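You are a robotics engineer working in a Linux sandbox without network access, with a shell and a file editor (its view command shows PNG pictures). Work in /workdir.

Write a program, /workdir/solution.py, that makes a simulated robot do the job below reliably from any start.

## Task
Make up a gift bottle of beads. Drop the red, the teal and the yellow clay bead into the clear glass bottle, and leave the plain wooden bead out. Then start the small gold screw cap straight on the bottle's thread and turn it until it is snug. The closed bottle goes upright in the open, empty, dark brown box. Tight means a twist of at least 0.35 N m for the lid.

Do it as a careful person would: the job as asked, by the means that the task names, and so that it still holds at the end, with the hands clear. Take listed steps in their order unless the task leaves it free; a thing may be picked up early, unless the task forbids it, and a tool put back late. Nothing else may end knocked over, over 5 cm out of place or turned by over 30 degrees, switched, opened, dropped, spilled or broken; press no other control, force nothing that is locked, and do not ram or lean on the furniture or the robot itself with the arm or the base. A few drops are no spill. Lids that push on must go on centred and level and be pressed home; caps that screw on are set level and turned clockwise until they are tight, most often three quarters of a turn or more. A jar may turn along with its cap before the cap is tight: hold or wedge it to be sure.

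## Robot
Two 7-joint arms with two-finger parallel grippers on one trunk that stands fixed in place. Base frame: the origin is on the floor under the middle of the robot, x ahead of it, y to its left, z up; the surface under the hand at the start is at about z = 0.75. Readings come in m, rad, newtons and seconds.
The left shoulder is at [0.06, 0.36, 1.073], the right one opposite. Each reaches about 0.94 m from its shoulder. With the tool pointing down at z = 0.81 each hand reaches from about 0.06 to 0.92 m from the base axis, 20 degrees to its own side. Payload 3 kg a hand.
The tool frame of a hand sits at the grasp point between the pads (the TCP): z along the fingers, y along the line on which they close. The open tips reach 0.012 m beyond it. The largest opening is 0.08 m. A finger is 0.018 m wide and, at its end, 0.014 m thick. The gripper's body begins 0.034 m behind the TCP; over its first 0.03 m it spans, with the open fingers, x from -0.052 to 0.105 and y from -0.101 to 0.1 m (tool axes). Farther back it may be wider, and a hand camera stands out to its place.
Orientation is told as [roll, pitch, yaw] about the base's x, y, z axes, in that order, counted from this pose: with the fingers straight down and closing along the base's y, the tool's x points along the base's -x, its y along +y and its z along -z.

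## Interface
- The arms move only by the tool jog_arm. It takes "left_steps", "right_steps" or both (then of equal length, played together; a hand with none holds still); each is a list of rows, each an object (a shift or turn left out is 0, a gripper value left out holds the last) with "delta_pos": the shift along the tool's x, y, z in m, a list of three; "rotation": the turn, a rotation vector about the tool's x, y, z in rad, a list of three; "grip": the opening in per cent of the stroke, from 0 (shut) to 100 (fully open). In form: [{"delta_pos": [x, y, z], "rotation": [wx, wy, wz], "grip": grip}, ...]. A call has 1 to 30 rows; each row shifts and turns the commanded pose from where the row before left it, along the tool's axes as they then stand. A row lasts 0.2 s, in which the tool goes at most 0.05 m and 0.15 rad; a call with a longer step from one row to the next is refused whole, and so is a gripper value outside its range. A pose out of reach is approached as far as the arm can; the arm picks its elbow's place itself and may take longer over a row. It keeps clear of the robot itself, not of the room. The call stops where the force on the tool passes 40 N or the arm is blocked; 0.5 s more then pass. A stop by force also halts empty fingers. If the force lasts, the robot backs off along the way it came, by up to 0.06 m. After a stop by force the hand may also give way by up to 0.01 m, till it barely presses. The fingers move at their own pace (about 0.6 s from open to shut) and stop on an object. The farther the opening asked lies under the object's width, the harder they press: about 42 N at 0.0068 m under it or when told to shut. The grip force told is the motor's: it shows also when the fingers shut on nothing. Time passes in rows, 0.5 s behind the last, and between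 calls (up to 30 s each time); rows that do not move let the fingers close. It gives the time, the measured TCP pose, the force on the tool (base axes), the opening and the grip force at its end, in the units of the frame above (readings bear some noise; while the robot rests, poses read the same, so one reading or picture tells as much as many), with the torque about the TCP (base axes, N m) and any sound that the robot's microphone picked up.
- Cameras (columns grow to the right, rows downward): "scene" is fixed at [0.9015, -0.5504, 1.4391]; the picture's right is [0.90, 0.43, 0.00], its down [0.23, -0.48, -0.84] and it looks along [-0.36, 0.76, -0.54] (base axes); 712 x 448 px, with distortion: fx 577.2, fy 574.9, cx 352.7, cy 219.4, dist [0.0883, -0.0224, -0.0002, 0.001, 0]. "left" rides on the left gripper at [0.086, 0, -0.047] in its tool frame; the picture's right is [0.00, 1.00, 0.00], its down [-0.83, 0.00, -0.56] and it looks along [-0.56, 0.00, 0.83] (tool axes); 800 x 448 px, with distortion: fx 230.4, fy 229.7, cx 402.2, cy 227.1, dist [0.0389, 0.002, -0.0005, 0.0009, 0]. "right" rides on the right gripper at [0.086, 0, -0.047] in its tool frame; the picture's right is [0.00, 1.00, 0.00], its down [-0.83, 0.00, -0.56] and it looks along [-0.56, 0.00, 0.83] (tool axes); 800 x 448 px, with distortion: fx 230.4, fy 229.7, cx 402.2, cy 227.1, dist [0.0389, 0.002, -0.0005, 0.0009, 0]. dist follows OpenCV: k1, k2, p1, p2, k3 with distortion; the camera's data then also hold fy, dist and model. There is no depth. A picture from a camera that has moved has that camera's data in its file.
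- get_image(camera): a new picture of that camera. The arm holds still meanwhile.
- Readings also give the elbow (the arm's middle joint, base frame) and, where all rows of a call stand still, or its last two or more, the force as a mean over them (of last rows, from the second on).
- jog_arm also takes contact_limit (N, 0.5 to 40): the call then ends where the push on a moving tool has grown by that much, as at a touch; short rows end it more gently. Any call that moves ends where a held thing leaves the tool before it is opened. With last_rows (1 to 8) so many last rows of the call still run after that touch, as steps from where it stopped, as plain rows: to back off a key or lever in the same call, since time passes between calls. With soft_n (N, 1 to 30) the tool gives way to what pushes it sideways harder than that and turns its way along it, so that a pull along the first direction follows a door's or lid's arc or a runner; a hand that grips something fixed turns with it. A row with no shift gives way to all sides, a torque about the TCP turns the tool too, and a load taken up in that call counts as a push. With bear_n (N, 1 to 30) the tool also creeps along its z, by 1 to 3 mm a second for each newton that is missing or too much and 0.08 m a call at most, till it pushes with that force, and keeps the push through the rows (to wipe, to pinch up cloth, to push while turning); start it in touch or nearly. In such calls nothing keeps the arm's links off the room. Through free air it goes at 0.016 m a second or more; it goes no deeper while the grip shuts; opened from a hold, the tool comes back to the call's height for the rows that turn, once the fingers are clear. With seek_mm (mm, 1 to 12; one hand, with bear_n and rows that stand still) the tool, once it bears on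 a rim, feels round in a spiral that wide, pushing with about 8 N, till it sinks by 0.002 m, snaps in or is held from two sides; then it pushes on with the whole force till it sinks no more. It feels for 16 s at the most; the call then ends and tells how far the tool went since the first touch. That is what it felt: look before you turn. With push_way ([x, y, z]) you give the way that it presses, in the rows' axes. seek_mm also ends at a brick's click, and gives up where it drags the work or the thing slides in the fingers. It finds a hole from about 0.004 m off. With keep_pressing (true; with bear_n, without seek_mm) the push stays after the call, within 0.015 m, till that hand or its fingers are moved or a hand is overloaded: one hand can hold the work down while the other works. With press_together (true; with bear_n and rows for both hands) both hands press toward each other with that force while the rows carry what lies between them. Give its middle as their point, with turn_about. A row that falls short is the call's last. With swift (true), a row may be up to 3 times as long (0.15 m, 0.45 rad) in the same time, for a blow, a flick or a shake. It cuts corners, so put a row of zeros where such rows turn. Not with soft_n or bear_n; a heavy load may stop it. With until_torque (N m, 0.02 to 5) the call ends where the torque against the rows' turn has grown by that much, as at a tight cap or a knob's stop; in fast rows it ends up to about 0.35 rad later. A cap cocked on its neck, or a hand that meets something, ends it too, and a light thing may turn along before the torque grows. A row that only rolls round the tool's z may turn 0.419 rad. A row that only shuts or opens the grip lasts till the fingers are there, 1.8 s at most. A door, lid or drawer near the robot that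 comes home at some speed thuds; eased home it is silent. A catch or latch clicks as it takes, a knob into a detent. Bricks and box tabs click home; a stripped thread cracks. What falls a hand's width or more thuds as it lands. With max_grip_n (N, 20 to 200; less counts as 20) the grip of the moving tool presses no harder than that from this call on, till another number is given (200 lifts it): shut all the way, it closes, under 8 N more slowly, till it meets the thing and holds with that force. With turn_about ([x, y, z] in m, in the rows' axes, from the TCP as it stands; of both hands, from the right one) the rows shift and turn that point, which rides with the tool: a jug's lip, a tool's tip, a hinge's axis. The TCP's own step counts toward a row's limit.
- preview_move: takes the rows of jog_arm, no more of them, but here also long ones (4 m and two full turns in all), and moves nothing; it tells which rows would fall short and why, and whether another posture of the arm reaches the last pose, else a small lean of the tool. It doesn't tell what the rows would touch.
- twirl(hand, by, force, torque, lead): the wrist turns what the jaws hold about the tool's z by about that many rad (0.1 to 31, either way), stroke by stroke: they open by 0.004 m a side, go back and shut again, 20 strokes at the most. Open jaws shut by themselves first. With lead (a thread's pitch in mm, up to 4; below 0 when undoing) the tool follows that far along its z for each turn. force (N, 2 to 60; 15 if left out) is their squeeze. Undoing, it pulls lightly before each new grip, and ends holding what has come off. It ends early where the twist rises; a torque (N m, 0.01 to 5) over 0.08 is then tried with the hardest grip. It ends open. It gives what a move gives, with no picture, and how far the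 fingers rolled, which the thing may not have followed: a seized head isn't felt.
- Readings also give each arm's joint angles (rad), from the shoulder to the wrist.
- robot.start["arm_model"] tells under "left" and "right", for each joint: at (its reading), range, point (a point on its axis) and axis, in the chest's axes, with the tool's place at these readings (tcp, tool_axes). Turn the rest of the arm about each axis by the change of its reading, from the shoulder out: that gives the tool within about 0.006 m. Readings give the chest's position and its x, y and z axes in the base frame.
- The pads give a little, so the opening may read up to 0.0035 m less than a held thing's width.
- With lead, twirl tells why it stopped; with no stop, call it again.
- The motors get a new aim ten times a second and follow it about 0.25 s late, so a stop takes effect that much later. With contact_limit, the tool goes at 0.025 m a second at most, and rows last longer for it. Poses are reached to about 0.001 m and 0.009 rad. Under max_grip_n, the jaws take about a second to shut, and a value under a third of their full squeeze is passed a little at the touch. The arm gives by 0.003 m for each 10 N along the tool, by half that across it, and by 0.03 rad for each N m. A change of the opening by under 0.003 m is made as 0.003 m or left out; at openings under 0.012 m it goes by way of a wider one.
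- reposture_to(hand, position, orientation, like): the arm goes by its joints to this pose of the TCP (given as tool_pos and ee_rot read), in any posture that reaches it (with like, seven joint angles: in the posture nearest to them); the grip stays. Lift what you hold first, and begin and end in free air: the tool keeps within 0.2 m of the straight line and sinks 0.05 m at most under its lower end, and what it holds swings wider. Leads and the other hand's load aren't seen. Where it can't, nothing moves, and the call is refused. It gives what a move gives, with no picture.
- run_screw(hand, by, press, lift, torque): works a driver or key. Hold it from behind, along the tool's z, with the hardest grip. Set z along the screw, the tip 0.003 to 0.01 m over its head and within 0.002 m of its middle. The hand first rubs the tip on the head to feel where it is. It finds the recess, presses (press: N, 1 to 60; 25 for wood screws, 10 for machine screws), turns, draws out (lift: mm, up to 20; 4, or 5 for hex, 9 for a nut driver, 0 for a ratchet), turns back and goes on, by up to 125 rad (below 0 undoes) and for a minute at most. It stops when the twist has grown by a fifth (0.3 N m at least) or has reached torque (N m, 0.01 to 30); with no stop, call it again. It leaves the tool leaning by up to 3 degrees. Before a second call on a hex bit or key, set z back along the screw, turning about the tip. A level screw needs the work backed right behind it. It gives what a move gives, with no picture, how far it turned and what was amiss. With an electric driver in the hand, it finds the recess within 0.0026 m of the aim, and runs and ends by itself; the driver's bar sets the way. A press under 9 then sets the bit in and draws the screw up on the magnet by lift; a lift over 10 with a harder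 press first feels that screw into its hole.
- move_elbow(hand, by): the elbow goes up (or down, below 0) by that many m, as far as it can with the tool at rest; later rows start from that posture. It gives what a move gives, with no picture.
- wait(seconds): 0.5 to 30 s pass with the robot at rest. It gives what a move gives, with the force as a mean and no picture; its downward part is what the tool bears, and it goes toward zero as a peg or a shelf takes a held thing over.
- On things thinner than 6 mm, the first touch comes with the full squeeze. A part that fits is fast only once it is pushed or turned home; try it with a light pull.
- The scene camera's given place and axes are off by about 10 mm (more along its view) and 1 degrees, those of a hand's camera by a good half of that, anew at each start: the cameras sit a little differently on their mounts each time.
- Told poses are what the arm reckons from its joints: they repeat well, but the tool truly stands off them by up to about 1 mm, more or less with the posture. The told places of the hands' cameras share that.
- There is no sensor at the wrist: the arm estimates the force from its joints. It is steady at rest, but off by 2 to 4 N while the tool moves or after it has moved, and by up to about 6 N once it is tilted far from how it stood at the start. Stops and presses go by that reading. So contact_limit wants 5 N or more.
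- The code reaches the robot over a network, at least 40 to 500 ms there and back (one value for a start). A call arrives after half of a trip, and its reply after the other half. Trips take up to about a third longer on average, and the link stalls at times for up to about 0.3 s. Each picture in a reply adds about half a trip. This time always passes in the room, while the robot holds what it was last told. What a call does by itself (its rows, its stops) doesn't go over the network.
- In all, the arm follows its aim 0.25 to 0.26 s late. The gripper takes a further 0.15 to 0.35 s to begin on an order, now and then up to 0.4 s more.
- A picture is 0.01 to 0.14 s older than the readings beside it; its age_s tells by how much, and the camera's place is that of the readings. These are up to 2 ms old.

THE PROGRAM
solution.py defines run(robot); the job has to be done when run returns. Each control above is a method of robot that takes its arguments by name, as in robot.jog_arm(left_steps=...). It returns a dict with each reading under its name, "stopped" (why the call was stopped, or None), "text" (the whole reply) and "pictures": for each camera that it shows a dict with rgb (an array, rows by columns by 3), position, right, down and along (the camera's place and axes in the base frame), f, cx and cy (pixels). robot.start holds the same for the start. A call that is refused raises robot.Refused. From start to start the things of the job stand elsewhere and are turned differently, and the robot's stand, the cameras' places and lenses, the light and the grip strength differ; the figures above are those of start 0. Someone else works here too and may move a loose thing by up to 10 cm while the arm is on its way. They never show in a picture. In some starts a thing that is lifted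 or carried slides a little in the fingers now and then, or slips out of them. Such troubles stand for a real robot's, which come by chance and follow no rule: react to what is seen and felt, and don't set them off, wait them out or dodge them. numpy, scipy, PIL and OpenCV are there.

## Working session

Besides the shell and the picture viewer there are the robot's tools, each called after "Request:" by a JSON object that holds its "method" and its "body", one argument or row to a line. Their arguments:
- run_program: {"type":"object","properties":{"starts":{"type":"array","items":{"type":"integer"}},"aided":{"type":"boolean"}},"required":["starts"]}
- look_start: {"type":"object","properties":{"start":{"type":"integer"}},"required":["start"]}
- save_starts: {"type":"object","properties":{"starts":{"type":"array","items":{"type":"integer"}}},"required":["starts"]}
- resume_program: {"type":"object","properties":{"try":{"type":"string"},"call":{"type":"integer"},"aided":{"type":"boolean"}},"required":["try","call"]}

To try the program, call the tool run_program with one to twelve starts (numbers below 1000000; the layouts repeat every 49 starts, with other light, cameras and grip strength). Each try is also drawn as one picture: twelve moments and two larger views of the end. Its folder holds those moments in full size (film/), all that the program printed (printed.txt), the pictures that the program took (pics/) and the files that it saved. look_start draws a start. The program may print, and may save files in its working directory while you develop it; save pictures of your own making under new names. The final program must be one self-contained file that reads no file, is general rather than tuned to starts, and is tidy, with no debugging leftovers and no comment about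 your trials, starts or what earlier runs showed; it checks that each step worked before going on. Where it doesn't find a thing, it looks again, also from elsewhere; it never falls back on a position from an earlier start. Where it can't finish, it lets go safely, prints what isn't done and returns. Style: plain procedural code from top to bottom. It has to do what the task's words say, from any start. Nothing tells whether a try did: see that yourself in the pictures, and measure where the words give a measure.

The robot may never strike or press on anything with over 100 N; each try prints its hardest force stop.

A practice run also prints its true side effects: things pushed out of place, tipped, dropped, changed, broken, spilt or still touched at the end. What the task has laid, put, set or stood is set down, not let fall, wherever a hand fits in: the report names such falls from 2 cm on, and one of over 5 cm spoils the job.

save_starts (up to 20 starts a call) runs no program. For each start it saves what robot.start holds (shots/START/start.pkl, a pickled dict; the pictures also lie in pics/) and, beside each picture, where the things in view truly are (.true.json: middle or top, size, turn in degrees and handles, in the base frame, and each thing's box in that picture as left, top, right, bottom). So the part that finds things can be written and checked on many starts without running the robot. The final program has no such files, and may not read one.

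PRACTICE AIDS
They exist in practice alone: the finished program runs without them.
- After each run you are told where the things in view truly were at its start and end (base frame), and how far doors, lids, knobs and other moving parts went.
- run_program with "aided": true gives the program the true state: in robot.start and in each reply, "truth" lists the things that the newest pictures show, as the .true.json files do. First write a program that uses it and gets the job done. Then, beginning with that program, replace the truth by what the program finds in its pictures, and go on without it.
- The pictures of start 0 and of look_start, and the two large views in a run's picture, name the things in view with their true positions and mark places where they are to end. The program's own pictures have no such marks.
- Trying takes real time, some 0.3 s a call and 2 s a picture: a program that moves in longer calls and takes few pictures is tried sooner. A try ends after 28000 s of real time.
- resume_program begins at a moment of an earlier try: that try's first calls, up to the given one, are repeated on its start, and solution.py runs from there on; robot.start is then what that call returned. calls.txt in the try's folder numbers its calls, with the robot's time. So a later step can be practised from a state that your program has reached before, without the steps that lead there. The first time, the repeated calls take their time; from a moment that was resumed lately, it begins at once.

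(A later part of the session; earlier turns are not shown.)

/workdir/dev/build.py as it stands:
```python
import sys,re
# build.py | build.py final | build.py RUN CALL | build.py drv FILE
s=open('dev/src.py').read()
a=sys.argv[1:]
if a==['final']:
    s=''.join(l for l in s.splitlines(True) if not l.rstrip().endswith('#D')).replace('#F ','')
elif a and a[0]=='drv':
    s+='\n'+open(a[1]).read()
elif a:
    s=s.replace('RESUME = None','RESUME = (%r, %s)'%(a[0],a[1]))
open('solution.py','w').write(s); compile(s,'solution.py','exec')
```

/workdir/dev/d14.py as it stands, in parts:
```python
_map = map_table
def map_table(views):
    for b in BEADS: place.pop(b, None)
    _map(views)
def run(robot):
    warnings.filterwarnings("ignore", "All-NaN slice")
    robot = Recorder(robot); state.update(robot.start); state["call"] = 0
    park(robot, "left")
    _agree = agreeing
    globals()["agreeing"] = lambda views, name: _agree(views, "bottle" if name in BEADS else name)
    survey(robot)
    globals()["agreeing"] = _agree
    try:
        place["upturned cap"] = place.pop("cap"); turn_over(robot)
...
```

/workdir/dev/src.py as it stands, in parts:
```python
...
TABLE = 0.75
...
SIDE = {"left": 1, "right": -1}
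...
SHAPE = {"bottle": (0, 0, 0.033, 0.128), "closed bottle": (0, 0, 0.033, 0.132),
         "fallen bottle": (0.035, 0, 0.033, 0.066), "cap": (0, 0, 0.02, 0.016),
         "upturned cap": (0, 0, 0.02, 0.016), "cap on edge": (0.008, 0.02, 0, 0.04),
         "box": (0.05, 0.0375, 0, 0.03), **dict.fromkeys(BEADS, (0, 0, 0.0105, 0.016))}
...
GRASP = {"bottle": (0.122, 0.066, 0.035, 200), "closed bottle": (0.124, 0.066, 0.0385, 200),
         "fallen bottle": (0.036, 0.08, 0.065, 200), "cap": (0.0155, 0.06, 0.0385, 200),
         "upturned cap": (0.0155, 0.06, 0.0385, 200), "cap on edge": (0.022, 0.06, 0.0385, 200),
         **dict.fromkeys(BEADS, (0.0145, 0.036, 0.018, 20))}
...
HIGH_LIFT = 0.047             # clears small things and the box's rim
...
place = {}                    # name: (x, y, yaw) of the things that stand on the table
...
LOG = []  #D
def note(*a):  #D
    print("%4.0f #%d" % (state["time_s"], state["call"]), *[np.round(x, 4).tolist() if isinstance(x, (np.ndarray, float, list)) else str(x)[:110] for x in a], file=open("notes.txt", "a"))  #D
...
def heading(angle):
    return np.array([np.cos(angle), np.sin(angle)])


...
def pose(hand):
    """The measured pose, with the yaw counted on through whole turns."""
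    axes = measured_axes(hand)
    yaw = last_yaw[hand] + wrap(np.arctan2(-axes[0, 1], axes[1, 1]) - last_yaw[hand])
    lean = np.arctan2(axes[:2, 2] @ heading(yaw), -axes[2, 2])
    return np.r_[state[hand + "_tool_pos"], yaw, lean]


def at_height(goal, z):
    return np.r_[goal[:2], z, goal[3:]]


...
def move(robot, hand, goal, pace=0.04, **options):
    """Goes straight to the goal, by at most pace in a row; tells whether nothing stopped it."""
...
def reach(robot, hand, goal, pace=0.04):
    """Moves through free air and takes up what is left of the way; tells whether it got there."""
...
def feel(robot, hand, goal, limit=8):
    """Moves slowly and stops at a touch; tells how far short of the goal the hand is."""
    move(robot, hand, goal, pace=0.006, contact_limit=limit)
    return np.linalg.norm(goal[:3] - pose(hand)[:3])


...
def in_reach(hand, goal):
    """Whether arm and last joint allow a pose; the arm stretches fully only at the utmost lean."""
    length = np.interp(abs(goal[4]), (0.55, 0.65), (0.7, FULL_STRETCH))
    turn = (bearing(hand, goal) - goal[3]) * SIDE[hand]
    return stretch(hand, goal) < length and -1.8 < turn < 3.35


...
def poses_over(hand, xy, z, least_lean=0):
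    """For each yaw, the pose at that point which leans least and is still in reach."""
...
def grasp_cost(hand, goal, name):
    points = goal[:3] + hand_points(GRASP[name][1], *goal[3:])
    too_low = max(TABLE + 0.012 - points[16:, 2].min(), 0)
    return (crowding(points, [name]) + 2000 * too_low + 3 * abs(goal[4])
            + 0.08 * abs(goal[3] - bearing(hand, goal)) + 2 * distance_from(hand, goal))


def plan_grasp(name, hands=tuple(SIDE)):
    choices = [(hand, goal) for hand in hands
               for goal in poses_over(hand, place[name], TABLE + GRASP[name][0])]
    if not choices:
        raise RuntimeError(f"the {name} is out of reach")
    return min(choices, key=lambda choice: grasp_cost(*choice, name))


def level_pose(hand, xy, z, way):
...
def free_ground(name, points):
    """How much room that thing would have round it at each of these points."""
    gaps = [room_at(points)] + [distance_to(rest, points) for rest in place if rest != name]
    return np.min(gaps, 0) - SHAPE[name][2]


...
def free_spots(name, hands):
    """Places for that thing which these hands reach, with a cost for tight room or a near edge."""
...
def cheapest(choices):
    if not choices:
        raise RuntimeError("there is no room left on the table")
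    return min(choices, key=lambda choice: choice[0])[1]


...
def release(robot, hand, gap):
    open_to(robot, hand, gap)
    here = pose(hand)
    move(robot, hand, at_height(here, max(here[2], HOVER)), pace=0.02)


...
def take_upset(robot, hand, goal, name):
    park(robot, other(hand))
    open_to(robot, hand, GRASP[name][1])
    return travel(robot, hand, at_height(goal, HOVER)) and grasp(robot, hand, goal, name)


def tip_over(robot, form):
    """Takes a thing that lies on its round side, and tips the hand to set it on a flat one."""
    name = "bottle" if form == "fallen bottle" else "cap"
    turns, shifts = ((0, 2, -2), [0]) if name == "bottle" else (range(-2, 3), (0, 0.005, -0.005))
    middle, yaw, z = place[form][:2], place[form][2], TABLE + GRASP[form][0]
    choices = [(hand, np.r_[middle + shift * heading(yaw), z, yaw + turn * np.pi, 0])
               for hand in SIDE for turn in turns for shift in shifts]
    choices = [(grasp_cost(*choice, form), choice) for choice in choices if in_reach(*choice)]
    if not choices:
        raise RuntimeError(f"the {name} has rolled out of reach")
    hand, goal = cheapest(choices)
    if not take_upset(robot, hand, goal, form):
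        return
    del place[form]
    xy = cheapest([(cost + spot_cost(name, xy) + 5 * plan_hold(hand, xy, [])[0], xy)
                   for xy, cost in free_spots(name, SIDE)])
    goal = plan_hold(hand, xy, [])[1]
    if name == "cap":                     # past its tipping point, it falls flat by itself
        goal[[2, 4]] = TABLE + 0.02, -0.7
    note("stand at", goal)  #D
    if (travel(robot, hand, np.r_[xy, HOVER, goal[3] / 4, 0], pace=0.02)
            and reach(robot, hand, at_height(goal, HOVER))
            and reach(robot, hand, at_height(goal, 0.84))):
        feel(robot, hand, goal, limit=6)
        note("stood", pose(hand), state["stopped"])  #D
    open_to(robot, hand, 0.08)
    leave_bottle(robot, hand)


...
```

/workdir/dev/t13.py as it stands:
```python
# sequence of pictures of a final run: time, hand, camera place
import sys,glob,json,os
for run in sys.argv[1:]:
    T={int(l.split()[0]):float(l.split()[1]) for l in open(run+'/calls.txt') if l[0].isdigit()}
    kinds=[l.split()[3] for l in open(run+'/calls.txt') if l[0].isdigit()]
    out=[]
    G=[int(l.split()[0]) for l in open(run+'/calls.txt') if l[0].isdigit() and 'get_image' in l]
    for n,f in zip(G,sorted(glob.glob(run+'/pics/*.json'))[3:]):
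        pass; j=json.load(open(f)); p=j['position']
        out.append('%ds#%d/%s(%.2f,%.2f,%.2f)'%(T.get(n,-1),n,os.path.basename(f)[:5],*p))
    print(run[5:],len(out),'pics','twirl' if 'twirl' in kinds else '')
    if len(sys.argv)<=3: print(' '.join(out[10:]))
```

Request:
{"method": "run_program", "body": {
  "starts": [747,748,749,750,751,752,753,754,755,756,757,758]
}}

```text
start 747: the program ran to its end; ended at 364 s after 208 calls; force stops 0; side effects: none; picture: runs/086_start747/film.png
truly, at the start (base frame, m): clay bead middle [0.722, -0.104, 0.758], turned -142.0 degrees; gift bottle middle [0.603, -0.137, 0.814], turned -105.0 degrees; clay bead middle [0.713, -0.406, 0.758], turned 40.0 degrees; clay bead middle [0.691, -0.527, 0.758], turned 138.0 degrees; kraft gift box inside top [0.677, 0.274, 0.752], turned 128.0 degrees; wood bead middle [0.59, -0.38, 0.758], turned 0.0 degrees; lid middle [0.67, 0.0, 0.758], turned 0.0 degrees; kraft gift box middle [0.677, 0.274, 0.765], turned 128.0 degrees
truly, at the end (base frame, m): clay bead middle [0.663, 0.289, 0.764], turned 45.0 degrees; gift bottle middle [0.677, 0.276, 0.816], turned -106.0 degrees; clay bead middle [0.685, 0.292, 0.764], turned -94.0 degrees; clay bead middle [0.684, 0.271, 0.766], turned -6.0 degrees; kraft gift box inside top [0.677, 0.274, 0.752], turned 128.0 degrees; lid middle [0.677, 0.276, 0.875], turned -143.0 degrees; wood bead middle [0.59, -0.38, 0.758], turned 0.0 degrees; kraft gift box middle [0.677, 0.274, 0.765], turned 128.0 degrees
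truly, parts that move: paint shaker power switch turns from -7 (shut) to 7 (open) degrees: -7 at the start, -7 to -7 on the way, -7 at the end; roller embosser folder turns from 0 (shut) to 110 (open) degrees: -0 at the start, -0 to -0 on the way, -0 at the end; roller embosser plate slides from 0 (shut) to 250 (open) mm: 0 at the start, 0 to 0 on the way, 0 at the end; roller embosser roller bearing slides from 0 (shut) to 5 (open) mm: -0 at the start, -0 to -0 on the way, -0 at the end; roller embosser roller turns from 0 (shut) to 360 (open) degrees: -0 at the start, -0 to -0 on the way, -0 at the end; resin lamp start button slides from 0 (shut) to 2 (open) mm: -0 at the start, -0 to -0 on the way, -0 at the end
done

start 748: the program ran to its end; ended at 345 s after 208 calls; force stops 0; side effects: none; picture: runs/086_start748/film.png
truly, at the start (base frame, m): clay bead middle [0.553, 0.089, 0.758], turned 112.0 degrees; gift bottle middle [0.547, -0.059, 0.814], turned 138.0 degrees; clay bead middle [0.658, -0.22, 0.758], turned -170.0 degrees; clay bead middle [0.584, -0.196, 0.758], turned -95.0 degrees; kraft gift box inside top [0.584, 0.307, 0.752], turned 84.0 degrees; kraft gift box middle [0.584, 0.307, 0.765], turned 84.0 degrees; wood bead middle [0.59, -0.38, 0.758], turned 0.0 degrees; lid middle [0.67, 0.0, 0.758], turned 0.0 degrees
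truly, at the end (base frame, m): clay bead middle [0.571, 0.294, 0.764], turned -160.0 degrees; gift bottle middle [0.585, 0.306, 0.816], turned 138.0 degrees; clay bead middle [0.593, 0.321, 0.764], turned 114.0 degrees; clay bead middle [0.594, 0.294, 0.766], turned -11.0 degrees; kraft gift box inside top [0.584, 0.307, 0.752], turned 84.0 degrees; lid middle [0.585, 0.306, 0.875], turned -105.0 degrees; wood bead middle [0.59, -0.38, 0.758], turned 0.0 degrees; kraft gift box middle [0.584, 0.307, 0.765], turned 84.0 degrees
truly, parts that move: paint shaker power switch turns from -7 (shut) to 7 (open) degrees: -7 at the start, -7 to -7 on the way, -7 at the end
done

start 749: the program ran to its end; ended at 489 s after 222 calls; force stops 0; side effects: none; picture: runs/086_start749/film.png
truly, at the start (base frame, m): clay bead middle [0.626, 0.135, 0.758], turned 99.0 degrees; gift bottle middle [0.592, 0.011, 0.814], turned -84.0 degrees; clay bead middle [0.588, -0.457, 0.758], turned -53.0 degrees; clay bead middle [0.705, -0.055, 0.758], turned 33.0 degrees; kraft gift box inside top [0.723, 0.307, 0.752], turned 155.0 degrees; wood bead middle [0.64, -0.38, 0.758], turned 0.0 degrees; kraft gift box middle [0.723, 0.307, 0.765], turned 155.0 degrees
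truly, at the end (base frame, m): clay bead middle [0.718, 0.292, 0.764], turned 118.0 degrees; gift bottle middle [0.724, 0.306, 0.816], turned -84.0 degrees; clay bead middle [0.726, 0.324, 0.766], turned 57.0 degrees; clay bead middle [0.74, 0.307, 0.766], turned -34.0 degrees; kraft gift box inside top [0.723, 0.307, 0.752], turned 155.0 degrees; lid middle [0.724, 0.306, 0.875], turned 83.0 degrees; wood bead middle [0.64, -0.38, 0.758], turned 0.0 degrees; kraft gift box middle [0.723, 0.307, 0.765], turned 155.0 degrees
truly, parts that move: roller embosser folder turns from 0 (shut) to 110 (open) degrees: -0 at the start, -0 to -0 on the way, -0 at the end; roller embosser plate slides from 0 (shut) to 250 (open) mm: 0 at the start, 0 to 0 on the way, 0 at the end
done

start 750: the program ran to its end; ended at 407 s after 218 calls; force stops 0; side effects: none; picture: runs/086_start750/film.png
truly, at the start (base frame, m): clay bead middle [0.617, 0.051, 0.758], turned 157.0 degrees; gift bottle middle [0.594, -0.205, 0.814], turned 65.0 degrees; clay bead middle [0.651, 0.001, 0.758], turned -174.0 degrees; clay bead middle [0.768, -0.211, 0.758], turned 68.0 degrees; kraft gift box inside top [0.606, 0.172, 0.752], turned -14.0 degrees; kraft gift box middle [0.606, 0.172, 0.765], turned -14.0 degrees; wood bead middle [0.59, -0.33, 0.758], turned 0.0 degrees; lid middle [0.67, 0.05, 0.758], turned 0.0 degrees; wooden plaque middle [0.815, 0.165, 0.756], turned -90.0 degrees
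truly, at the end (base frame, m): clay bead middle [0.596, 0.158, 0.764], turned 165.0 degrees; gift bottle middle [0.607, 0.172, 0.816], turned 64.0 degrees; clay bead middle [0.59, 0.182, 0.766], turned -121.0 degrees; clay bead middle [0.613, 0.189, 0.766], turned -43.0 degrees; kraft gift box inside top [0.606, 0.172, 0.752], turned -15.0 degrees; lid middle [0.607, 0.172, 0.875], turned 79.0 degrees; wood bead middle [0.59, -0.33, 0.758], turned 0.0 degrees; kraft gift box middle [0.606, 0.172, 0.765], turned -15.0 degrees
truly, parts that move: glue gun trigger slides from 0 (shut) to 14 (open) mm: -0 at the start, -0 to -0 on the way, -0 at the end
done

start 751: the program ran to its end; ended at 402 s after 237 calls; force stops 0; side effects: none; picture: runs/086_start751/film.png
truly, at the start (base frame, m): clay bead middle [0.622, 0.032, 0.758], turned -98.0 degrees; gift bottle middle [0.698, -0.131, 0.814], turned 66.0 degrees; clay bead middle [0.623, -0.245, 0.758], turned -61.0 degrees; clay bead middle [0.688, -0.307, 0.758], turned 1.0 degrees; kraft gift box inside top [0.576, 0.266, 0.752], turned -122.0 degrees; wood bead middle [0.59, -0.33, 0.758], turned 0.0 degrees; kraft gift box middle [0.576, 0.266, 0.765], turned -122.0 degrees; lid middle [0.67, 0.05, 0.758], turned 0.0 degrees; wooden plaque middle [0.815, 0.165, 0.756], turned -90.0 degrees; gift tag middle [0.83, -0.395, 0.751], turned -90.0 degrees; separated paint bottle middle [0.895, 0.2, 0.8], turned -90.0 degrees
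truly, at the end (base frame, m): clay bead middle [0.573, 0.249, 0.766], turned -156.0 degrees; gift bottle middle [0.577, 0.264, 0.816], turned 70.0 degrees; clay bead middle [0.591, 0.271, 0.764], turned -148.0 degrees; clay bead middle [0.562, 0.273, 0.766], turned 120.0 degrees; kraft gift box inside top [0.576, 0.266, 0.752], turned -122.0 degrees; lid middle [0.577, 0.264, 0.875], turned -153.0 degrees; wood bead middle [0.59, -0.33, 0.758], turned 0.0 degrees; kraft gift box middle [0.576, 0.266, 0.765], turned -122.0 degrees
truly, parts that move: glue gun trigger slides from 0 (shut) to 14 (open) mm: -0 at the start, -0 to -0 on the way, -0 at the end; roller embosser plate slides from 0 (shut) to 250 (open) mm: 0 at the start, 0 to 0 on the way, 0 at the end; roller embosser folder turns from 0 (shut) to 110 (open) degrees: -0 at the start, -0 to -0 on the way, -0 at the end
done

start 752: the program ran to its end; ended at 343 s after 209 calls; force stops 0; side effects: none; picture: runs/086_start752/film.png
truly, at the start (base frame, m): clay bead middle [0.583, -0.155, 0.758], turned -101.0 degrees; gift bottle middle [0.714, -0.111, 0.814], turned -164.0 degrees; clay bead middle [0.528, -0.307, 0.758], turned -142.0 degrees; clay bead middle [0.767, -0.222, 0.758], turned 111.0 degrees; kraft gift box inside top [0.557, 0.225, 0.752], turned 121.0 degrees; kraft gift box middle [0.557, 0.225, 0.765], turned 121.0 degrees; wood bead middle [0.59, -0.28, 0.758], turned 0.0 degrees; lid middle [0.67, 0.1, 0.758], turned 0.0 degrees
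truly, at the end (base frame, m): clay bead middle [0.561, 0.219, 0.764], turned -130.0 degrees; gift bottle middle [0.556, 0.224, 0.816], turned -165.0 degrees; clay bead middle [0.539, 0.222, 0.766], turned -162.0 degrees; clay bead middle [0.563, 0.242, 0.764], turned 118.0 degrees; kraft gift box inside top [0.557, 0.225, 0.752], turned 122.0 degrees; lid middle [0.556, 0.224, 0.875], turned 143.0 degrees; wood bead middle [0.59, -0.28, 0.758], turned 0.0 degrees; kraft gift box middle [0.557, 0.225, 0.765], turned 122.0 degrees
truly, parts that move: roller embosser plate slides from 0 (shut) to 250 (open) mm: 0 at the start, 0 to 0 on the way, 0 at the end; roller embosser folder turns from 0 (shut) to 110 (open) degrees: -0 at the start, -0 to -0 on the way, -0 at the end
done

start 753: the program ran to its end; ended at 380 s after 226 calls; force stops 0; side effects: none; picture: runs/086_start753/film.png
truly, at the start (base frame, m): clay bead middle [0.592, 0.189, 0.758], turned -97.0 degrees; gift bottle middle [0.757, -0.227, 0.814], turned -127.0 degrees; clay bead middle [0.734, -0.312, 0.758], turned 122.0 degrees; clay bead middle [0.623, -0.378, 0.758], turned 68.0 degrees; kraft gift box inside top [0.688, 0.398, 0.752], turned 51.0 degrees; wood bead middle [0.64, -0.33, 0.758], turned 0.0 degrees
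truly, at the end (base frame, m): clay bead middle [0.683, 0.403, 0.764], turned -73.0 degrees; gift bottle middle [0.688, 0.396, 0.816], turned -127.0 degrees; clay bead middle [0.705, 0.403, 0.766], turned 93.0 degrees; clay bead middle [0.699, 0.381, 0.766], turned -145.0 degrees; kraft gift box inside top [0.688, 0.398, 0.752], turned 51.0 degrees; lid middle [0.688, 0.396, 0.875], turned 84.0 degrees; wood bead middle [0.64, -0.33, 0.758], turned 0.0 degrees; kraft gift box middle [0.688, 0.398, 0.765], turned 51.0 degrees
truly, parts that move: roller embosser plate slides from 0 (shut) to 250 (open) mm: 0 at the start, 0 to 0 on the way, 0 at the end; roller embosser folder turns from 0 (shut) to 110 (open) degrees: -0 at the start, -0 to -0 on the way, -0 at the end
done

start 754: the program ran to its end; ended at 396 s after 251 calls; force stops 0; side effects: none; picture: runs/086_start754/film.png
truly, at the start (base frame, m): clay bead middle [0.757, -0.117, 0.758], turned 114.0 degrees; gift bottle middle [0.656, -0.158, 0.814], turned -4.0 degrees; clay bead middle [0.641, -0.308, 0.758], turned -99.0 degrees; clay bead middle [0.618, -0.474, 0.758], turned -81.0 degrees; kraft gift box inside top [0.643, 0.159, 0.752], turned 171.0 degrees; wood bead middle [0.59, -0.33, 0.758], turned 0.0 degrees
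truly, at the end (base frame, m): clay bead middle [0.647, 0.159, 0.764], turned -91.0 degrees; gift bottle middle [0.64, 0.159, 0.816], turned -9.0 degrees; clay bead middle [0.635, 0.142, 0.766], turned 161.0 degrees; clay bead middle [0.627, 0.164, 0.766], turned -45.0 degrees; kraft gift box inside top [0.643, 0.159, 0.752], turned 171.0 degrees; wood bead middle [0.59, -0.33, 0.758], turned 0.0 degrees; lid middle [0.64, 0.159, 0.875], turned 92.0 degrees
truly, parts that move: glue gun trigger slides from 0 (shut) to 14 (open) mm: -0 at the start, -0 to -0 on the way, -0 at the end; roller embosser plate slides from 0 (shut) to 250 (open) mm: 0 at the start, 0 to 0 on the way, 0 at the end; roller embosser folder turns from 0 (shut) to 110 (open) degrees: -0 at the start, -0 to -0 on the way, -0 at the end; roller embosser roller bearing slides from 0 (shut) to 5 (open) mm: -0 at the start, -0 to -0 on the way, -0 at the end; roller embosser roller turns from 0 (shut) to 360 (open) degrees: -0 at the start, -0 to -0 on the way, -0 at the end
done

start 755: the program ran to its end; ended at 411 s after 276 calls; force stops 0; side effects: none; picture: runs/086_start755/film.png
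truly, at the start (base frame, m): clay bead middle [0.8, 0.016, 0.758], turned 105.0 degrees; gift bottle middle [0.601, -0.085, 0.814], turned 124.0 degrees; clay bead middle [0.544, -0.236, 0.758], turned 54.0 degrees; clay bead middle [0.756, -0.144, 0.758], turned -137.0 degrees; kraft gift box inside top [0.691, 0.187, 0.752], turned -91.0 degrees; kraft gift box middle [0.691, 0.187, 0.765], turned -91.0 degrees; wood bead middle [0.59, -0.38, 0.758], turned 0.0 degrees
truly, at the end (base frame, m): clay bead middle [0.68, 0.194, 0.766], turned -86.0 degrees; gift bottle middle [0.692, 0.189, 0.816], turned 126.0 degrees; clay bead middle [0.71, 0.192, 0.764], turned 173.0 degrees; clay bead middle [0.684, 0.173, 0.766], turned 110.0 degrees; kraft gift box inside top [0.691, 0.187, 0.752], turned -91.0 degrees; wood bead middle [0.59, -0.38, 0.758], turned 0.0 degrees; lid middle [0.692, 0.189, 0.875], turned -70.0 degrees
truly, parts that move: paint shaker power switch turns from -7 (shut) to 7 (open) degrees: -7 at the start, -7 to -7 on the way, -7 at the end; glue gun base power switch turns from -7 (shut) to 7 (open) degrees: -7 at the start, -7 to -7 on the way, -7 at the end; glue gun trigger slides from 0 (shut) to 14 (open) mm: -0 at the start, -0 to -0 on the way, -0 at the end
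done

start 756: the program ran to its end; ended at 375 s after 236 calls; force stops 0; side effects: none; picture: runs/086_start756/film.png
truly, at the start (base frame, m): clay bead middle [0.61, 0.233, 0.758], turned 12.0 degrees; gift bottle middle [0.745, -0.05, 0.814], turned -175.0 degrees; clay bead middle [0.584, -0.219, 0.758], turned -161.0 degrees; clay bead middle [0.677, -0.203, 0.758], turned 115.0 degrees; kraft gift box inside top [0.65, 0.425, 0.752], turned 151.0 degrees; wood bead middle [0.64, -0.28, 0.758], turned 0.0 degrees
truly, at the end (base frame, m): clay bead middle [0.661, 0.438, 0.764], turned 9.0 degrees; gift bottle middle [0.651, 0.424, 0.816], turned -173.0 degrees; clay bead middle [0.639, 0.438, 0.766], turned -161.0 degrees; clay bead middle [0.648, 0.416, 0.764], turned 65.0 degrees; kraft gift box inside top [0.65, 0.425, 0.752], turned 151.0 degrees; lid middle [0.651, 0.424, 0.875], turned 163.0 degrees; kraft gift box middle [0.65, 0.425, 0.765], turned 151.0 degrees; wood bead middle [0.64, -0.28, 0.758], turned 0.0 degrees
done

start 757: the program ran to its end; ended at 157 s after 106 calls; force stops 0; side effects: gift bottle tipped; gift bottle was dropped, not set down; picture: runs/086_start757/film.png
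truly, at the start (base frame, m): clay bead middle [0.706, -0.11, 0.758], turned -178.0 degrees; gift bottle middle [0.785, -0.2, 0.814], turned 141.0 degrees; clay bead middle [0.782, -0.063, 0.758], turned 36.0 degrees; clay bead middle [0.614, -0.298, 0.758], turned -155.0 degrees; kraft gift box inside top [0.729, 0.38, 0.752], turned -111.0 degrees; lid middle [0.72, 0.0, 0.758], turned 0.0 degrees; wood bead middle [0.64, -0.38, 0.758], turned 0.0 degrees; kraft gift box middle [0.729, 0.38, 0.765], turned -111.0 degrees; wooden plaque middle [0.865, 0.115, 0.756], turned -90.0 degrees; separated paint bottle middle [0.945, 0.15, 0.8], turned -90.0 degrees
truly, at the end (base frame, m): clay bead middle [0.706, -0.11, 0.758], turned -178.0 degrees; gift bottle middle [0.748, -0.054, 0.783], turned -170.0 degrees; clay bead middle [0.786, -0.062, 0.758], turned 35.0 degrees; clay bead middle [0.614, -0.298, 0.758], turned -155.0 degrees; kraft gift box inside top [0.729, 0.38, 0.752], turned -111.0 degrees; wood bead middle [0.64, -0.38, 0.758], turned 0.0 degrees; kraft gift box middle [0.729, 0.38, 0.765], turned -111.0 degrees
stopped, because the bottle has rolled out of reach; not done: beads into the bottle, cap on tight, bottle into the box

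start 758: the program ran to its end; ended at 485 s after 272 calls; force stops 0; side effects: none; picture: runs/086_start758/film.png
truly, at the start (base frame, m): clay bead middle [0.671, -0.148, 0.758], turned -2.0 degrees; gift bottle middle [0.783, -0.26, 0.814], turned -6.0 degrees; clay bead middle [0.803, -0.198, 0.758], turned 105.0 degrees; clay bead middle [0.684, -0.284, 0.758], turned 26.0 degrees; kraft gift box inside top [0.682, 0.192, 0.752], turned 85.0 degrees; wood bead middle [0.64, -0.28, 0.758], turned 0.0 degrees; lid middle [0.72, 0.1, 0.758], turned 0.0 degrees
truly, at the end (base frame, m): clay bead middle [0.672, 0.207, 0.766], turned 164.0 degrees; gift bottle middle [0.684, 0.194, 0.816], turned -7.0 degrees; clay bead middle [0.683, 0.175, 0.764], turned 108.0 degrees; clay bead middle [0.701, 0.196, 0.764], turned 150.0 degrees; kraft gift box inside top [0.682, 0.192, 0.752], turned 85.0 degrees; lid middle [0.684, 0.194, 0.875], turned 177.0 degrees; wood bead middle [0.64, -0.28, 0.758], turned 0.0 degrees
truly, parts that move: roller embosser plate slides from 0 (shut) to 250 (open) mm: 0 at the start, 0 to 0 on the way, 0 at the end; roller embosser folder turns from 0 (shut) to 110 (open) degrees: -0 at the start, -0 to -0 on the way, -0 at the end
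done
```

```bash
cd /workdir; python dev/t13.py runs/086_start*
```

```text
086_start747 31 pics 
086_start748 33 pics 
086_start749 33 pics 
086_start750 33 pics 
086_start751 35 pics 
086_start752 33 pics 
086_start753 33 pics 
086_start754 36 pics 
086_start755 34 pics 
086_start756 35 pics 
086_start757 24 pics 
086_start758 37 pics 
```

View /workdir/runs/086_start757/film.png

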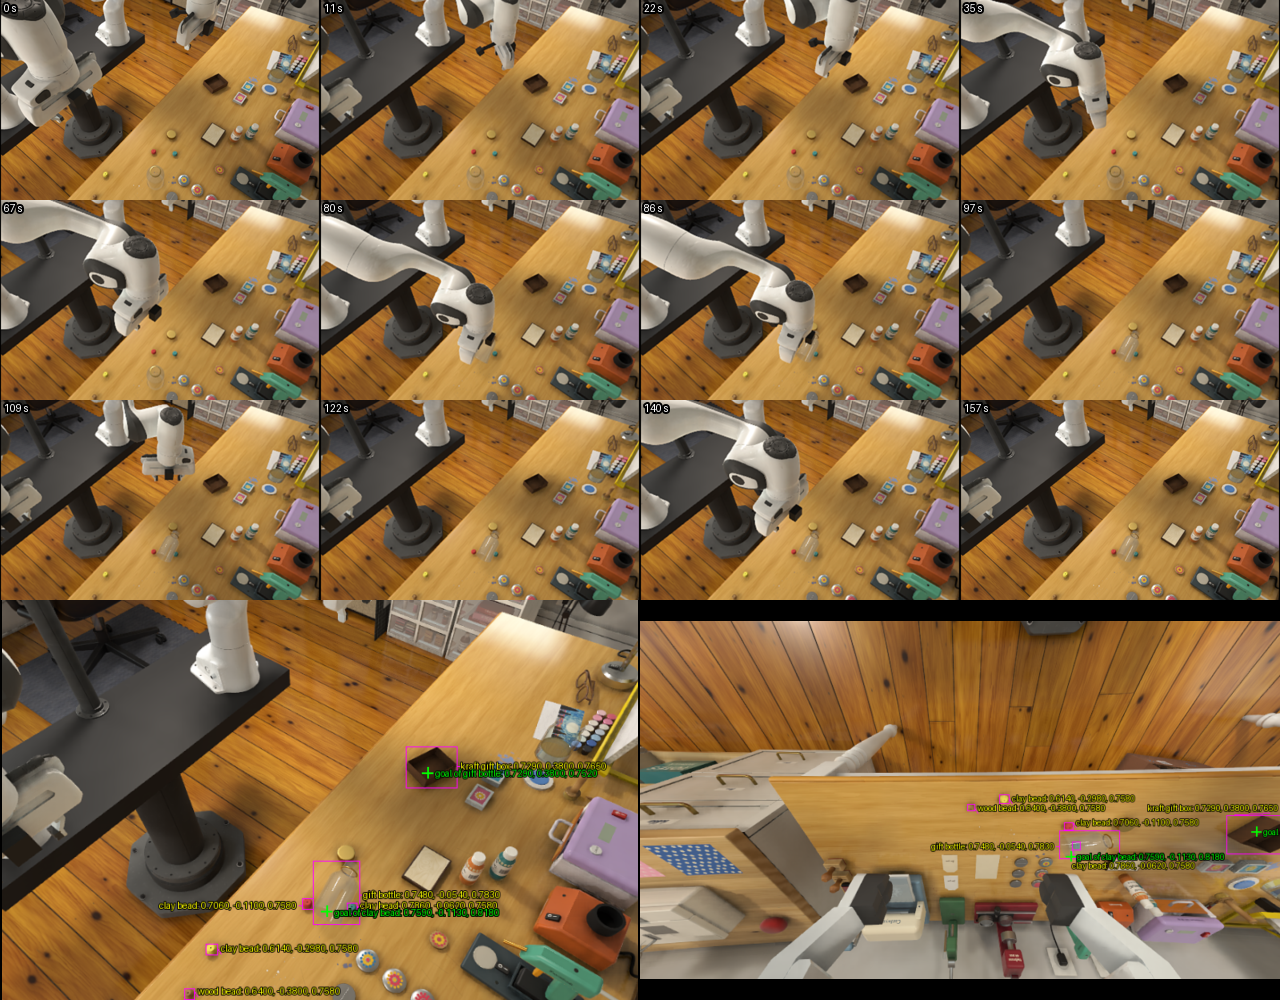

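```bash
cd /workdir; python dev/t13.py runs/086_start757; sed -n '36,70p' runs/086_start757/calls.txt | tr '\n' ';' | sed 's/jog_arm//g'; ls runs/086_start757/film runs/086_start757/pics/*.png | tr '\n' ' '
```

```text
086_start757 24 pics 
70s#41/049_r(0.70,-0.22,0.98) 85s#52/063_r(0.66,-0.15,0.98) 89s#56/067_r(0.66,-0.15,1.06) 93s#60/072_r(0.58,-0.16,1.06) 101s#67/080_l(0.47,0.32,1.11) 105s#71/085_l(0.55,0.15,1.03) 110s#74/089_l(0.57,0.17,1.03) 113s#77/092_l(0.51,-0.00,1.11) 115s#79/095_l(0.61,0.14,1.11) 123s#85/102_r(0.48,-0.32,1.11) 128s#89/106_r(0.55,-0.15,1.03) 133s#93/111_r(0.57,-0.17,1.03) 137s#97/115_r(0.51,0.00,1.11) 141s#101/120_r(0.61,-0.14,1.11)
36 42.6 s get_image;37 66.8 s ;38 68.6 s ;39 69.5 s ;40 70.5 s ;41 70.7 s get_image;42 71.7 s ;43 74.8 s ;44 76.7 s ;45 78.5 s ;46 80.2 s ;47 82.0 s ;48 82.9 s ;49 83.8 s ;50 84.7 s ;51 85.6 s ;52 85.9 s get_image;53 87.2 s ;54 88.1 s ;55 89.0 s ;56 89.2 s get_image;57 90.9 s ;58 91.8 s ;59 92.8 s ;60 93.0 s get_image;61 95.7 s ;62 96.6 s ;63 97.6 s ;64 99.1 s ;65 100.1 s ;66 101.1 s ;67 101.3 s get_image;68 103.5 s ;69 104.4 s ;70 105.5 s ;runs/086_start757/pics/000_left.png runs/086_start757/pics/000_right.png runs/086_start757/pics/000_scene.png runs/086_start757/pics/007_left.png runs/086_start757/pics/012_left.png runs/086_start757/pics/014_left.png runs/086_start757/pics/019_left.png runs/086_start757/pics/024_left.png runs/086_start757/pics/030_right.png runs/086_start757/pics/032_right.png runs/086_start757/pics/037_right.png runs/086_start757/pics/041_right.png runs/086_start757/pics/043_right.png runs/086_start757/pics/049_right.png runs/086_start757/pics/063_right.png runs/086_start757/pics/067_right.png runs/086_start757/pics/072_right.png runs/086_start757/pics/080_left.png runs/086_start757/pics/085_left.png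 runs/086_start757/pics/089_left.png runs/086_start757/pics/092_left.png runs/086_start757/pics/095_left.png runs/086_start757/pics/102_right.png runs/086_start757/pics/106_right.png runs/086_start757/pics/111_right.png runs/086_start757/pics/115_right.png runs/086_start757/pics/120_right.png  runs/086_start757/film: 00_0s.png 01_11s.png 02_22s.png 03_35s.png 04_67s.png 05_80s.png 06_86s.png 07_97s.png 08_109s.png 09_122s.png 10_140s.png 11_157s.png 
```

```bash
cd /workdir; python - <<'E'
s=open('dev/src.py').read()
def rep(a,b):
    global s
    assert s.count(a)==1,a
    s=s.replace(a,b)
rep('''def tip_over(robot, form):
''','''def lay_nearer(robot, form):
    """Takes a lying thing either way round, and lays it down where both hands reach it."""
    yaw = place[form][2]
    choices = [(hand, goal) for hand in SIDE
               for goal in poses_over(hand, place[form], TABLE + GRASP[form][0])
               if abs(np.sin(goal[3] - yaw)) < 0.05]
    if not choices:
        raise RuntimeError(f"the {form} has rolled out of reach")
    hand, goal = min(choices, key=lambda choice: grasp_cost(*choice, form))
    ends = np.outer([-1, 1], SHAPE[form][0] * heading(yaw))
    spots = [(cost, np.r_[xy, goal[2:]]) for xy, cost in free_spots(form, SIDE)
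             if free_ground(form, xy + ends).min() > 0.012]
    there = cheapest([(cost + grasp_cost(hand, one, form) + 3 * np.linalg.norm(one - goal), one)
                      for cost, one in spots if in_reach(hand, one)])
    note("lay", hand, goal, "at", there)  #D
    if take_upset(robot, hand, goal, form):
        if move(robot, hand, at_height(goal, goal[2] + HIGH_LIFT), pace=0.01):
            reach(robot, hand, at_height(there, goal[2] + HIGH_LIFT), pace=0.015)
        if hand in held:
            feel(robot, hand, at_height(pose(hand), goal[2] - 0.002), limit=6)
        release(robot, hand, GRASP[form][1])


def tip_over(robot, form):
''')
rep('''    if not choices:
        raise RuntimeError(f"the {name} has rolled out of reach")
    hand, goal = cheapest(choices)
''','''    if not choices:
        lay_nearer(robot, form)
        return
    hand, goal = cheapest(choices)
''')
open('dev/src.py','w').write(s)
open('dev/d16.py','w').write('''
_map = map_table
def map_table(views):
    t = [t for v in LOG for t in v["truth"] or [] if t["name"] == "gift bottle"][-1]
    print("bottle", t["centre"], t["tilt"])
    if t["tilt"] > 45:
        place.pop("bottle", None); place["fallen bottle"] = np.r_[t["centre"][:2], -1.45]
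        SHAPE["fallen bottle"] = (0.035, 0, 0.055, 0.066)
    _map(views); place.pop("fallen bottle", None); SHAPE["fallen bottle"] = (0.035, 0, 0.033, 0.066)
_agree = agreeing
def agreeing(views, name):
    return _agree(views, "box" if name == "bottle" and not table else name)
''')
E
python dev/build.py drv dev/d16.py
```

```text
(no output)
```

Request:
{"method": "resume_program", "body": {
  "try": "086_start757",
  "call": 59,
  "aided": true
}}

```text
start 757: the program ran to its end; ended at 319 s after 148 calls; force stops 0; side effects: gift bottle tipped; gift bottle was dropped, not set down; picture: runs/087_start757/film.png
truly, at the start (base frame, m): clay bead middle [0.706, -0.11, 0.758], turned -178.0 degrees; gift bottle middle [0.785, -0.2, 0.814], turned 141.0 degrees; clay bead middle [0.782, -0.063, 0.758], turned 36.0 degrees; clay bead middle [0.614, -0.298, 0.758], turned -155.0 degrees; kraft gift box inside top [0.729, 0.38, 0.752], turned -111.0 degrees; lid middle [0.72, 0.0, 0.758], turned 0.0 degrees; wood bead middle [0.64, -0.38, 0.758], turned 0.0 degrees; kraft gift box middle [0.729, 0.38, 0.765], turned -111.0 degrees; wooden plaque middle [0.865, 0.115, 0.756], turned -90.0 degrees; separated paint bottle middle [0.945, 0.15, 0.8], turned -90.0 degrees
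truly, at the end (base frame, m): clay bead middle [0.706, -0.11, 0.758], turned -178.0 degrees; gift bottle middle [0.748, -0.054, 0.783], turned -170.0 degrees; clay bead middle [0.786, -0.062, 0.758], turned 35.0 degrees; clay bead middle [0.614, -0.298, 0.758], turned -155.0 degrees; kraft gift box inside top [0.729, 0.38, 0.752], turned -111.0 degrees; wood bead middle [0.64, -0.38, 0.758], turned 0.0 degrees; kraft gift box middle [0.729, 0.38, 0.765], turned -111.0 degrees
truly, parts that move: paint shaker power switch turns from -7 (shut) to 7 (open) degrees: -7 at the start, -7 to -7 on the way, -7 at the end
bottle [0.748, -0.054, 0.783] 90
stopped, because the teal bead is nowhere to be seen; not done: beads into the bottle, cap on tight, bottle into the box
```

```bash
cd /workdir; grep -vE " see | held |inside|tighten| turn " $(ls -d runs/08*_start757 | tail -1)/notes.txt | cut -c1-170
```

```text
 139 #36 survey {'bott': 3, 'cap': 9, 'box': 3, 'red ': 9, 'teal': 0, 'yell': 5} [-4.5, 1.7, -2.4, -0.9, 7.7, 2.7, -1.9, -3.0, -1.7, -4.7, -1.0, -0.8] rms 0.29
 196 #72 survey {'bott': 9, 'cap': 18, 'box': 9, 'red ': 18, 'teal': 0, 'yell': 9} [-6.0, -0.5, -2.9, -6.6, 10.3, 3.2, -3.1, -2.9, -2.5, -5.8, 1.9, 2.5] rms 2.50
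 196 #72 edge 0.556
```

```bash
cd /workdir; python - <<'E'
s=open('dev/d16.py').read()
s=s.replace('''    return _agree(views, "box" if name == "bottle" and not table else name)''','''    return _agree(views, "red bead" if name in ("bottle", "teal bead") and not table else name)''')
s=s.replace('''    if t["tilt"] > 45:''','''    place["teal bead"] = np.array([0.782, -0.063, 0])
    if t["tilt"] > 45:''')
open('dev/d16.py','w').write(s)
E
python dev/build.py drv dev/d16.py
```

```text
(no output)
```

Request:
{"method": "resume_program", "body": {
  "try": "086_start757",
  "call": 59,
  "aided": true
}}

```text
start 757: the program ran to its end; ended at 744 s after 388 calls; force stops 0; side effects: none; picture: runs/088_start757/film.png
truly, at the start (base frame, m): clay bead middle [0.706, -0.11, 0.758], turned -178.0 degrees; gift bottle middle [0.785, -0.2, 0.814], turned 141.0 degrees; clay bead middle [0.782, -0.063, 0.758], turned 36.0 degrees; clay bead middle [0.614, -0.298, 0.758], turned -155.0 degrees; kraft gift box inside top [0.729, 0.38, 0.752], turned -111.0 degrees; lid middle [0.72, 0.0, 0.758], turned 0.0 degrees; wood bead middle [0.64, -0.38, 0.758], turned 0.0 degrees; kraft gift box middle [0.729, 0.38, 0.765], turned -111.0 degrees; wooden plaque middle [0.865, 0.115, 0.756], turned -90.0 degrees; separated paint bottle middle [0.945, 0.15, 0.8], turned -90.0 degrees
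truly, at the end (base frame, m): clay bead middle [0.716, 0.39, 0.766], turned 30.0 degrees; gift bottle middle [0.728, 0.377, 0.816], turned 5.0 degrees; clay bead middle [0.737, 0.392, 0.764], turned 9.0 degrees; clay bead middle [0.737, 0.37, 0.764], turned 57.0 degrees; kraft gift box inside top [0.729, 0.38, 0.752], turned -111.0 degrees; lid middle [0.728, 0.377, 0.875], turned 27.0 degrees; wood bead middle [0.64, -0.38, 0.758], turned 0.0 degrees; kraft gift box middle [0.729, 0.38, 0.765], turned -111.0 degrees
truly, parts that move: glue gun base power switch turns from -7 (shut) to 7 (open) degrees: -7 at the start, -7 to -7 on the way, -7 at the end
bottle [0.748, -0.054, 0.783] 90
done
```

```bash
cd /workdir; grep -vE " see | held |inside|tighten| turn " $(ls -d runs/08*_start757 | tail -1)/notes.txt | cut -c1-170
```

```text
 144 #38 survey {'bott': 9, 'cap': 9, 'box': 4, 'red ': 9, 'teal': 9, 'yell': 5} [-5.0, 1.8, -2.9, -1.3, 9.9, 3.9, -1.6, -3.2, -1.7, -4.8, -1.7, -0.4] rms 0.32
 144 #38 edge 0.556
 203 #77 found fallen bottle [0.7538, -0.0529, -1.4263] [0, 3] err [5.8, 1.1]
 203 #77 lay right [0.7538, -0.0529, 0.786, 1.693, 0.0] at [0.656, -0.04, 0.786, 1.693, 0.0]
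 221 #81 grasp fallen bottle right [0.7538, -0.0529, 0.786, 1.693, 0.0] gap 0.065 F 42.0
 240 #91 REPOSTURE right [-0.499, -0.538, 0.351, 2.494, 0.195, 1.164, -0.271] 237.9 [-0.042, -0.504, -0.054, 2.498, -0.028, 1.147, -0.077] [0.4501, -0.4002, 1.1001, -0.00
 286 #128 found fallen bottle [0.6719, -0.0399, -1.4563] [2, 4] err [3.9, -0.9]
 312 #137 grasp fallen bottle left [0.6719, -0.0399, 0.786, -1.4563, 0.0] gap 0.064 F 42.3
 312 #137 stand at [0.6104, -0.1431, 0.8035, 1.8497, -1.5408]
 329 #146 stood [0.6101, -0.144, 0.813, 1.8499, -1.5385] stopped in row 7 (left hand): the force on the tool changed by as much as was asked; the commanded pose now li
 342 #152 REPOSTURE left [-0.656, -0.571, 0.489, 2.485, 0.276, 1.189, -0.337] 339.5 [-0.021, -0.508, -0.073, 2.503, -0.038, 1.14, -0.066] [0.4497, 0.4004, 1.0997, 0.004, 
 387 #191 found bottle [0.6113, -0.1446, 0.0] [6, 0] err [1.3, 1.4]
 413 #198 grasp red bead right [0.7055, -0.109, 0.7645, 3.4141, -0.0] gap 0.0198 F 20.0
 450 #220 grasp teal bead right [0.7934, -0.0614, 0.765, 0.3865, 0.1] gap 0.0198 F 20.0
 479 #239 grasp yellow bead right [0.6148, -0.2965, 0.7645, 0.8974, 0.0] gap 0.0198 F 20.0
 518 #266 grasp cap left [0.7041, 0.0384, 0.7655, -0.4633, 0.0] gap 0.0386 F 41.9
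 536 #272 grasp cap left [0.704, 0.0383, 0.7655, 1.1075, 0.0] gap 0.0386 F 41.6
 540 #275 LOST cap [0.7198, 0.0504, 0.9311, 0.332, -0.003]
 577 #294 grasp cap left [0.7228, 0.0432, 0.7655, -0.4387, 0.0] gap 0.0384 F 42.4
 594 #300 grasp cap left [0.7227, 0.0428, 0.7655, 1.1321, 0.0] gap 0.0388 F 41.6
 618 #314 hold [0.6097, -0.1466, 0.8035, -1.9689, -1.5408] [0.6096, -0.1463, 0.8031, -1.965, -1.5411] 0.065 41.6
 628 #321 touch [0.6122, -0.1445, 0.8924, 0.857, -0.003] stopped in row 9 (left hand): the force on the tool changed by as much as was asked; the commanded pose now li 0.
 678 #347 turned 4.3812
 712 #369 grasp closed bottle left [0.6118, -0.1425, 0.8752, 1.0146, 0.25] gap 0.0393 F 42.0
 722 #374 box under [-0.0, 0.5] 0.3531
 725 #375 box down 0 [0.0006, 0.0, 0.0018, -0.0034, -0.004] stopped in row 9 (left hand): the force on the tool changed by as much as was asked; the commanded pose now li
 736 #383 box under [1.0, -3.0] 0.3415
```

```bash
cd /workdir; python dev/build.py final; awk 'length>100' solution.py | wc -l; grep -c "note(\|pickle\|truth\|#D\|#F\|open(" solution.py; cp solution.py dev/final_089.py; cp dev/src.py dev/src_089.py; diff dev/final_086.py solution.py | head -50
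```

```text
0
0
873a874,895
> def lay_nearer(robot, form):
>     """Takes a lying thing either way round, and lays it down where both hands reach it."""
>     yaw = place[form][2]
>     choices = [(hand, goal) for hand in SIDE
>                for goal in poses_over(hand, place[form], TABLE + GRASP[form][0])
>                if abs(np.sin(goal[3] - yaw)) < 0.05]
>     if not choices:
>         raise RuntimeError(f"the {form} has rolled out of reach")
>     hand, goal = min(choices, key=lambda choice: grasp_cost(*choice, form))
>     ends = np.outer([-1, 1], SHAPE[form][0] * heading(yaw))
>     spots = [(cost, np.r_[xy, goal[2:]]) for xy, cost in free_spots(form, SIDE)
>              if free_ground(form, xy + ends).min() > 0.012]
>     there = cheapest([(cost + grasp_cost(hand, one, form) + 3 * np.linalg.norm(one - goal), one)
>                       for cost, one in spots if in_reach(hand, one)])
>     if take_upset(robot, hand, goal, form):
>         if move(robot, hand, at_height(goal, goal[2] + HIGH_LIFT), pace=0.01):
>             reach(robot, hand, at_height(there, goal[2] + HIGH_LIFT), pace=0.015)
>         if hand in held:
>             feel(robot, hand, at_height(pose(hand), goal[2] - 0.002), limit=6)
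>         release(robot, hand, GRASP[form][1])
> 
> 
883c905,906
<         raise RuntimeError(f"the {name} has rolled out of reach")
---
>         lay_nearer(robot, form)
>         return
```

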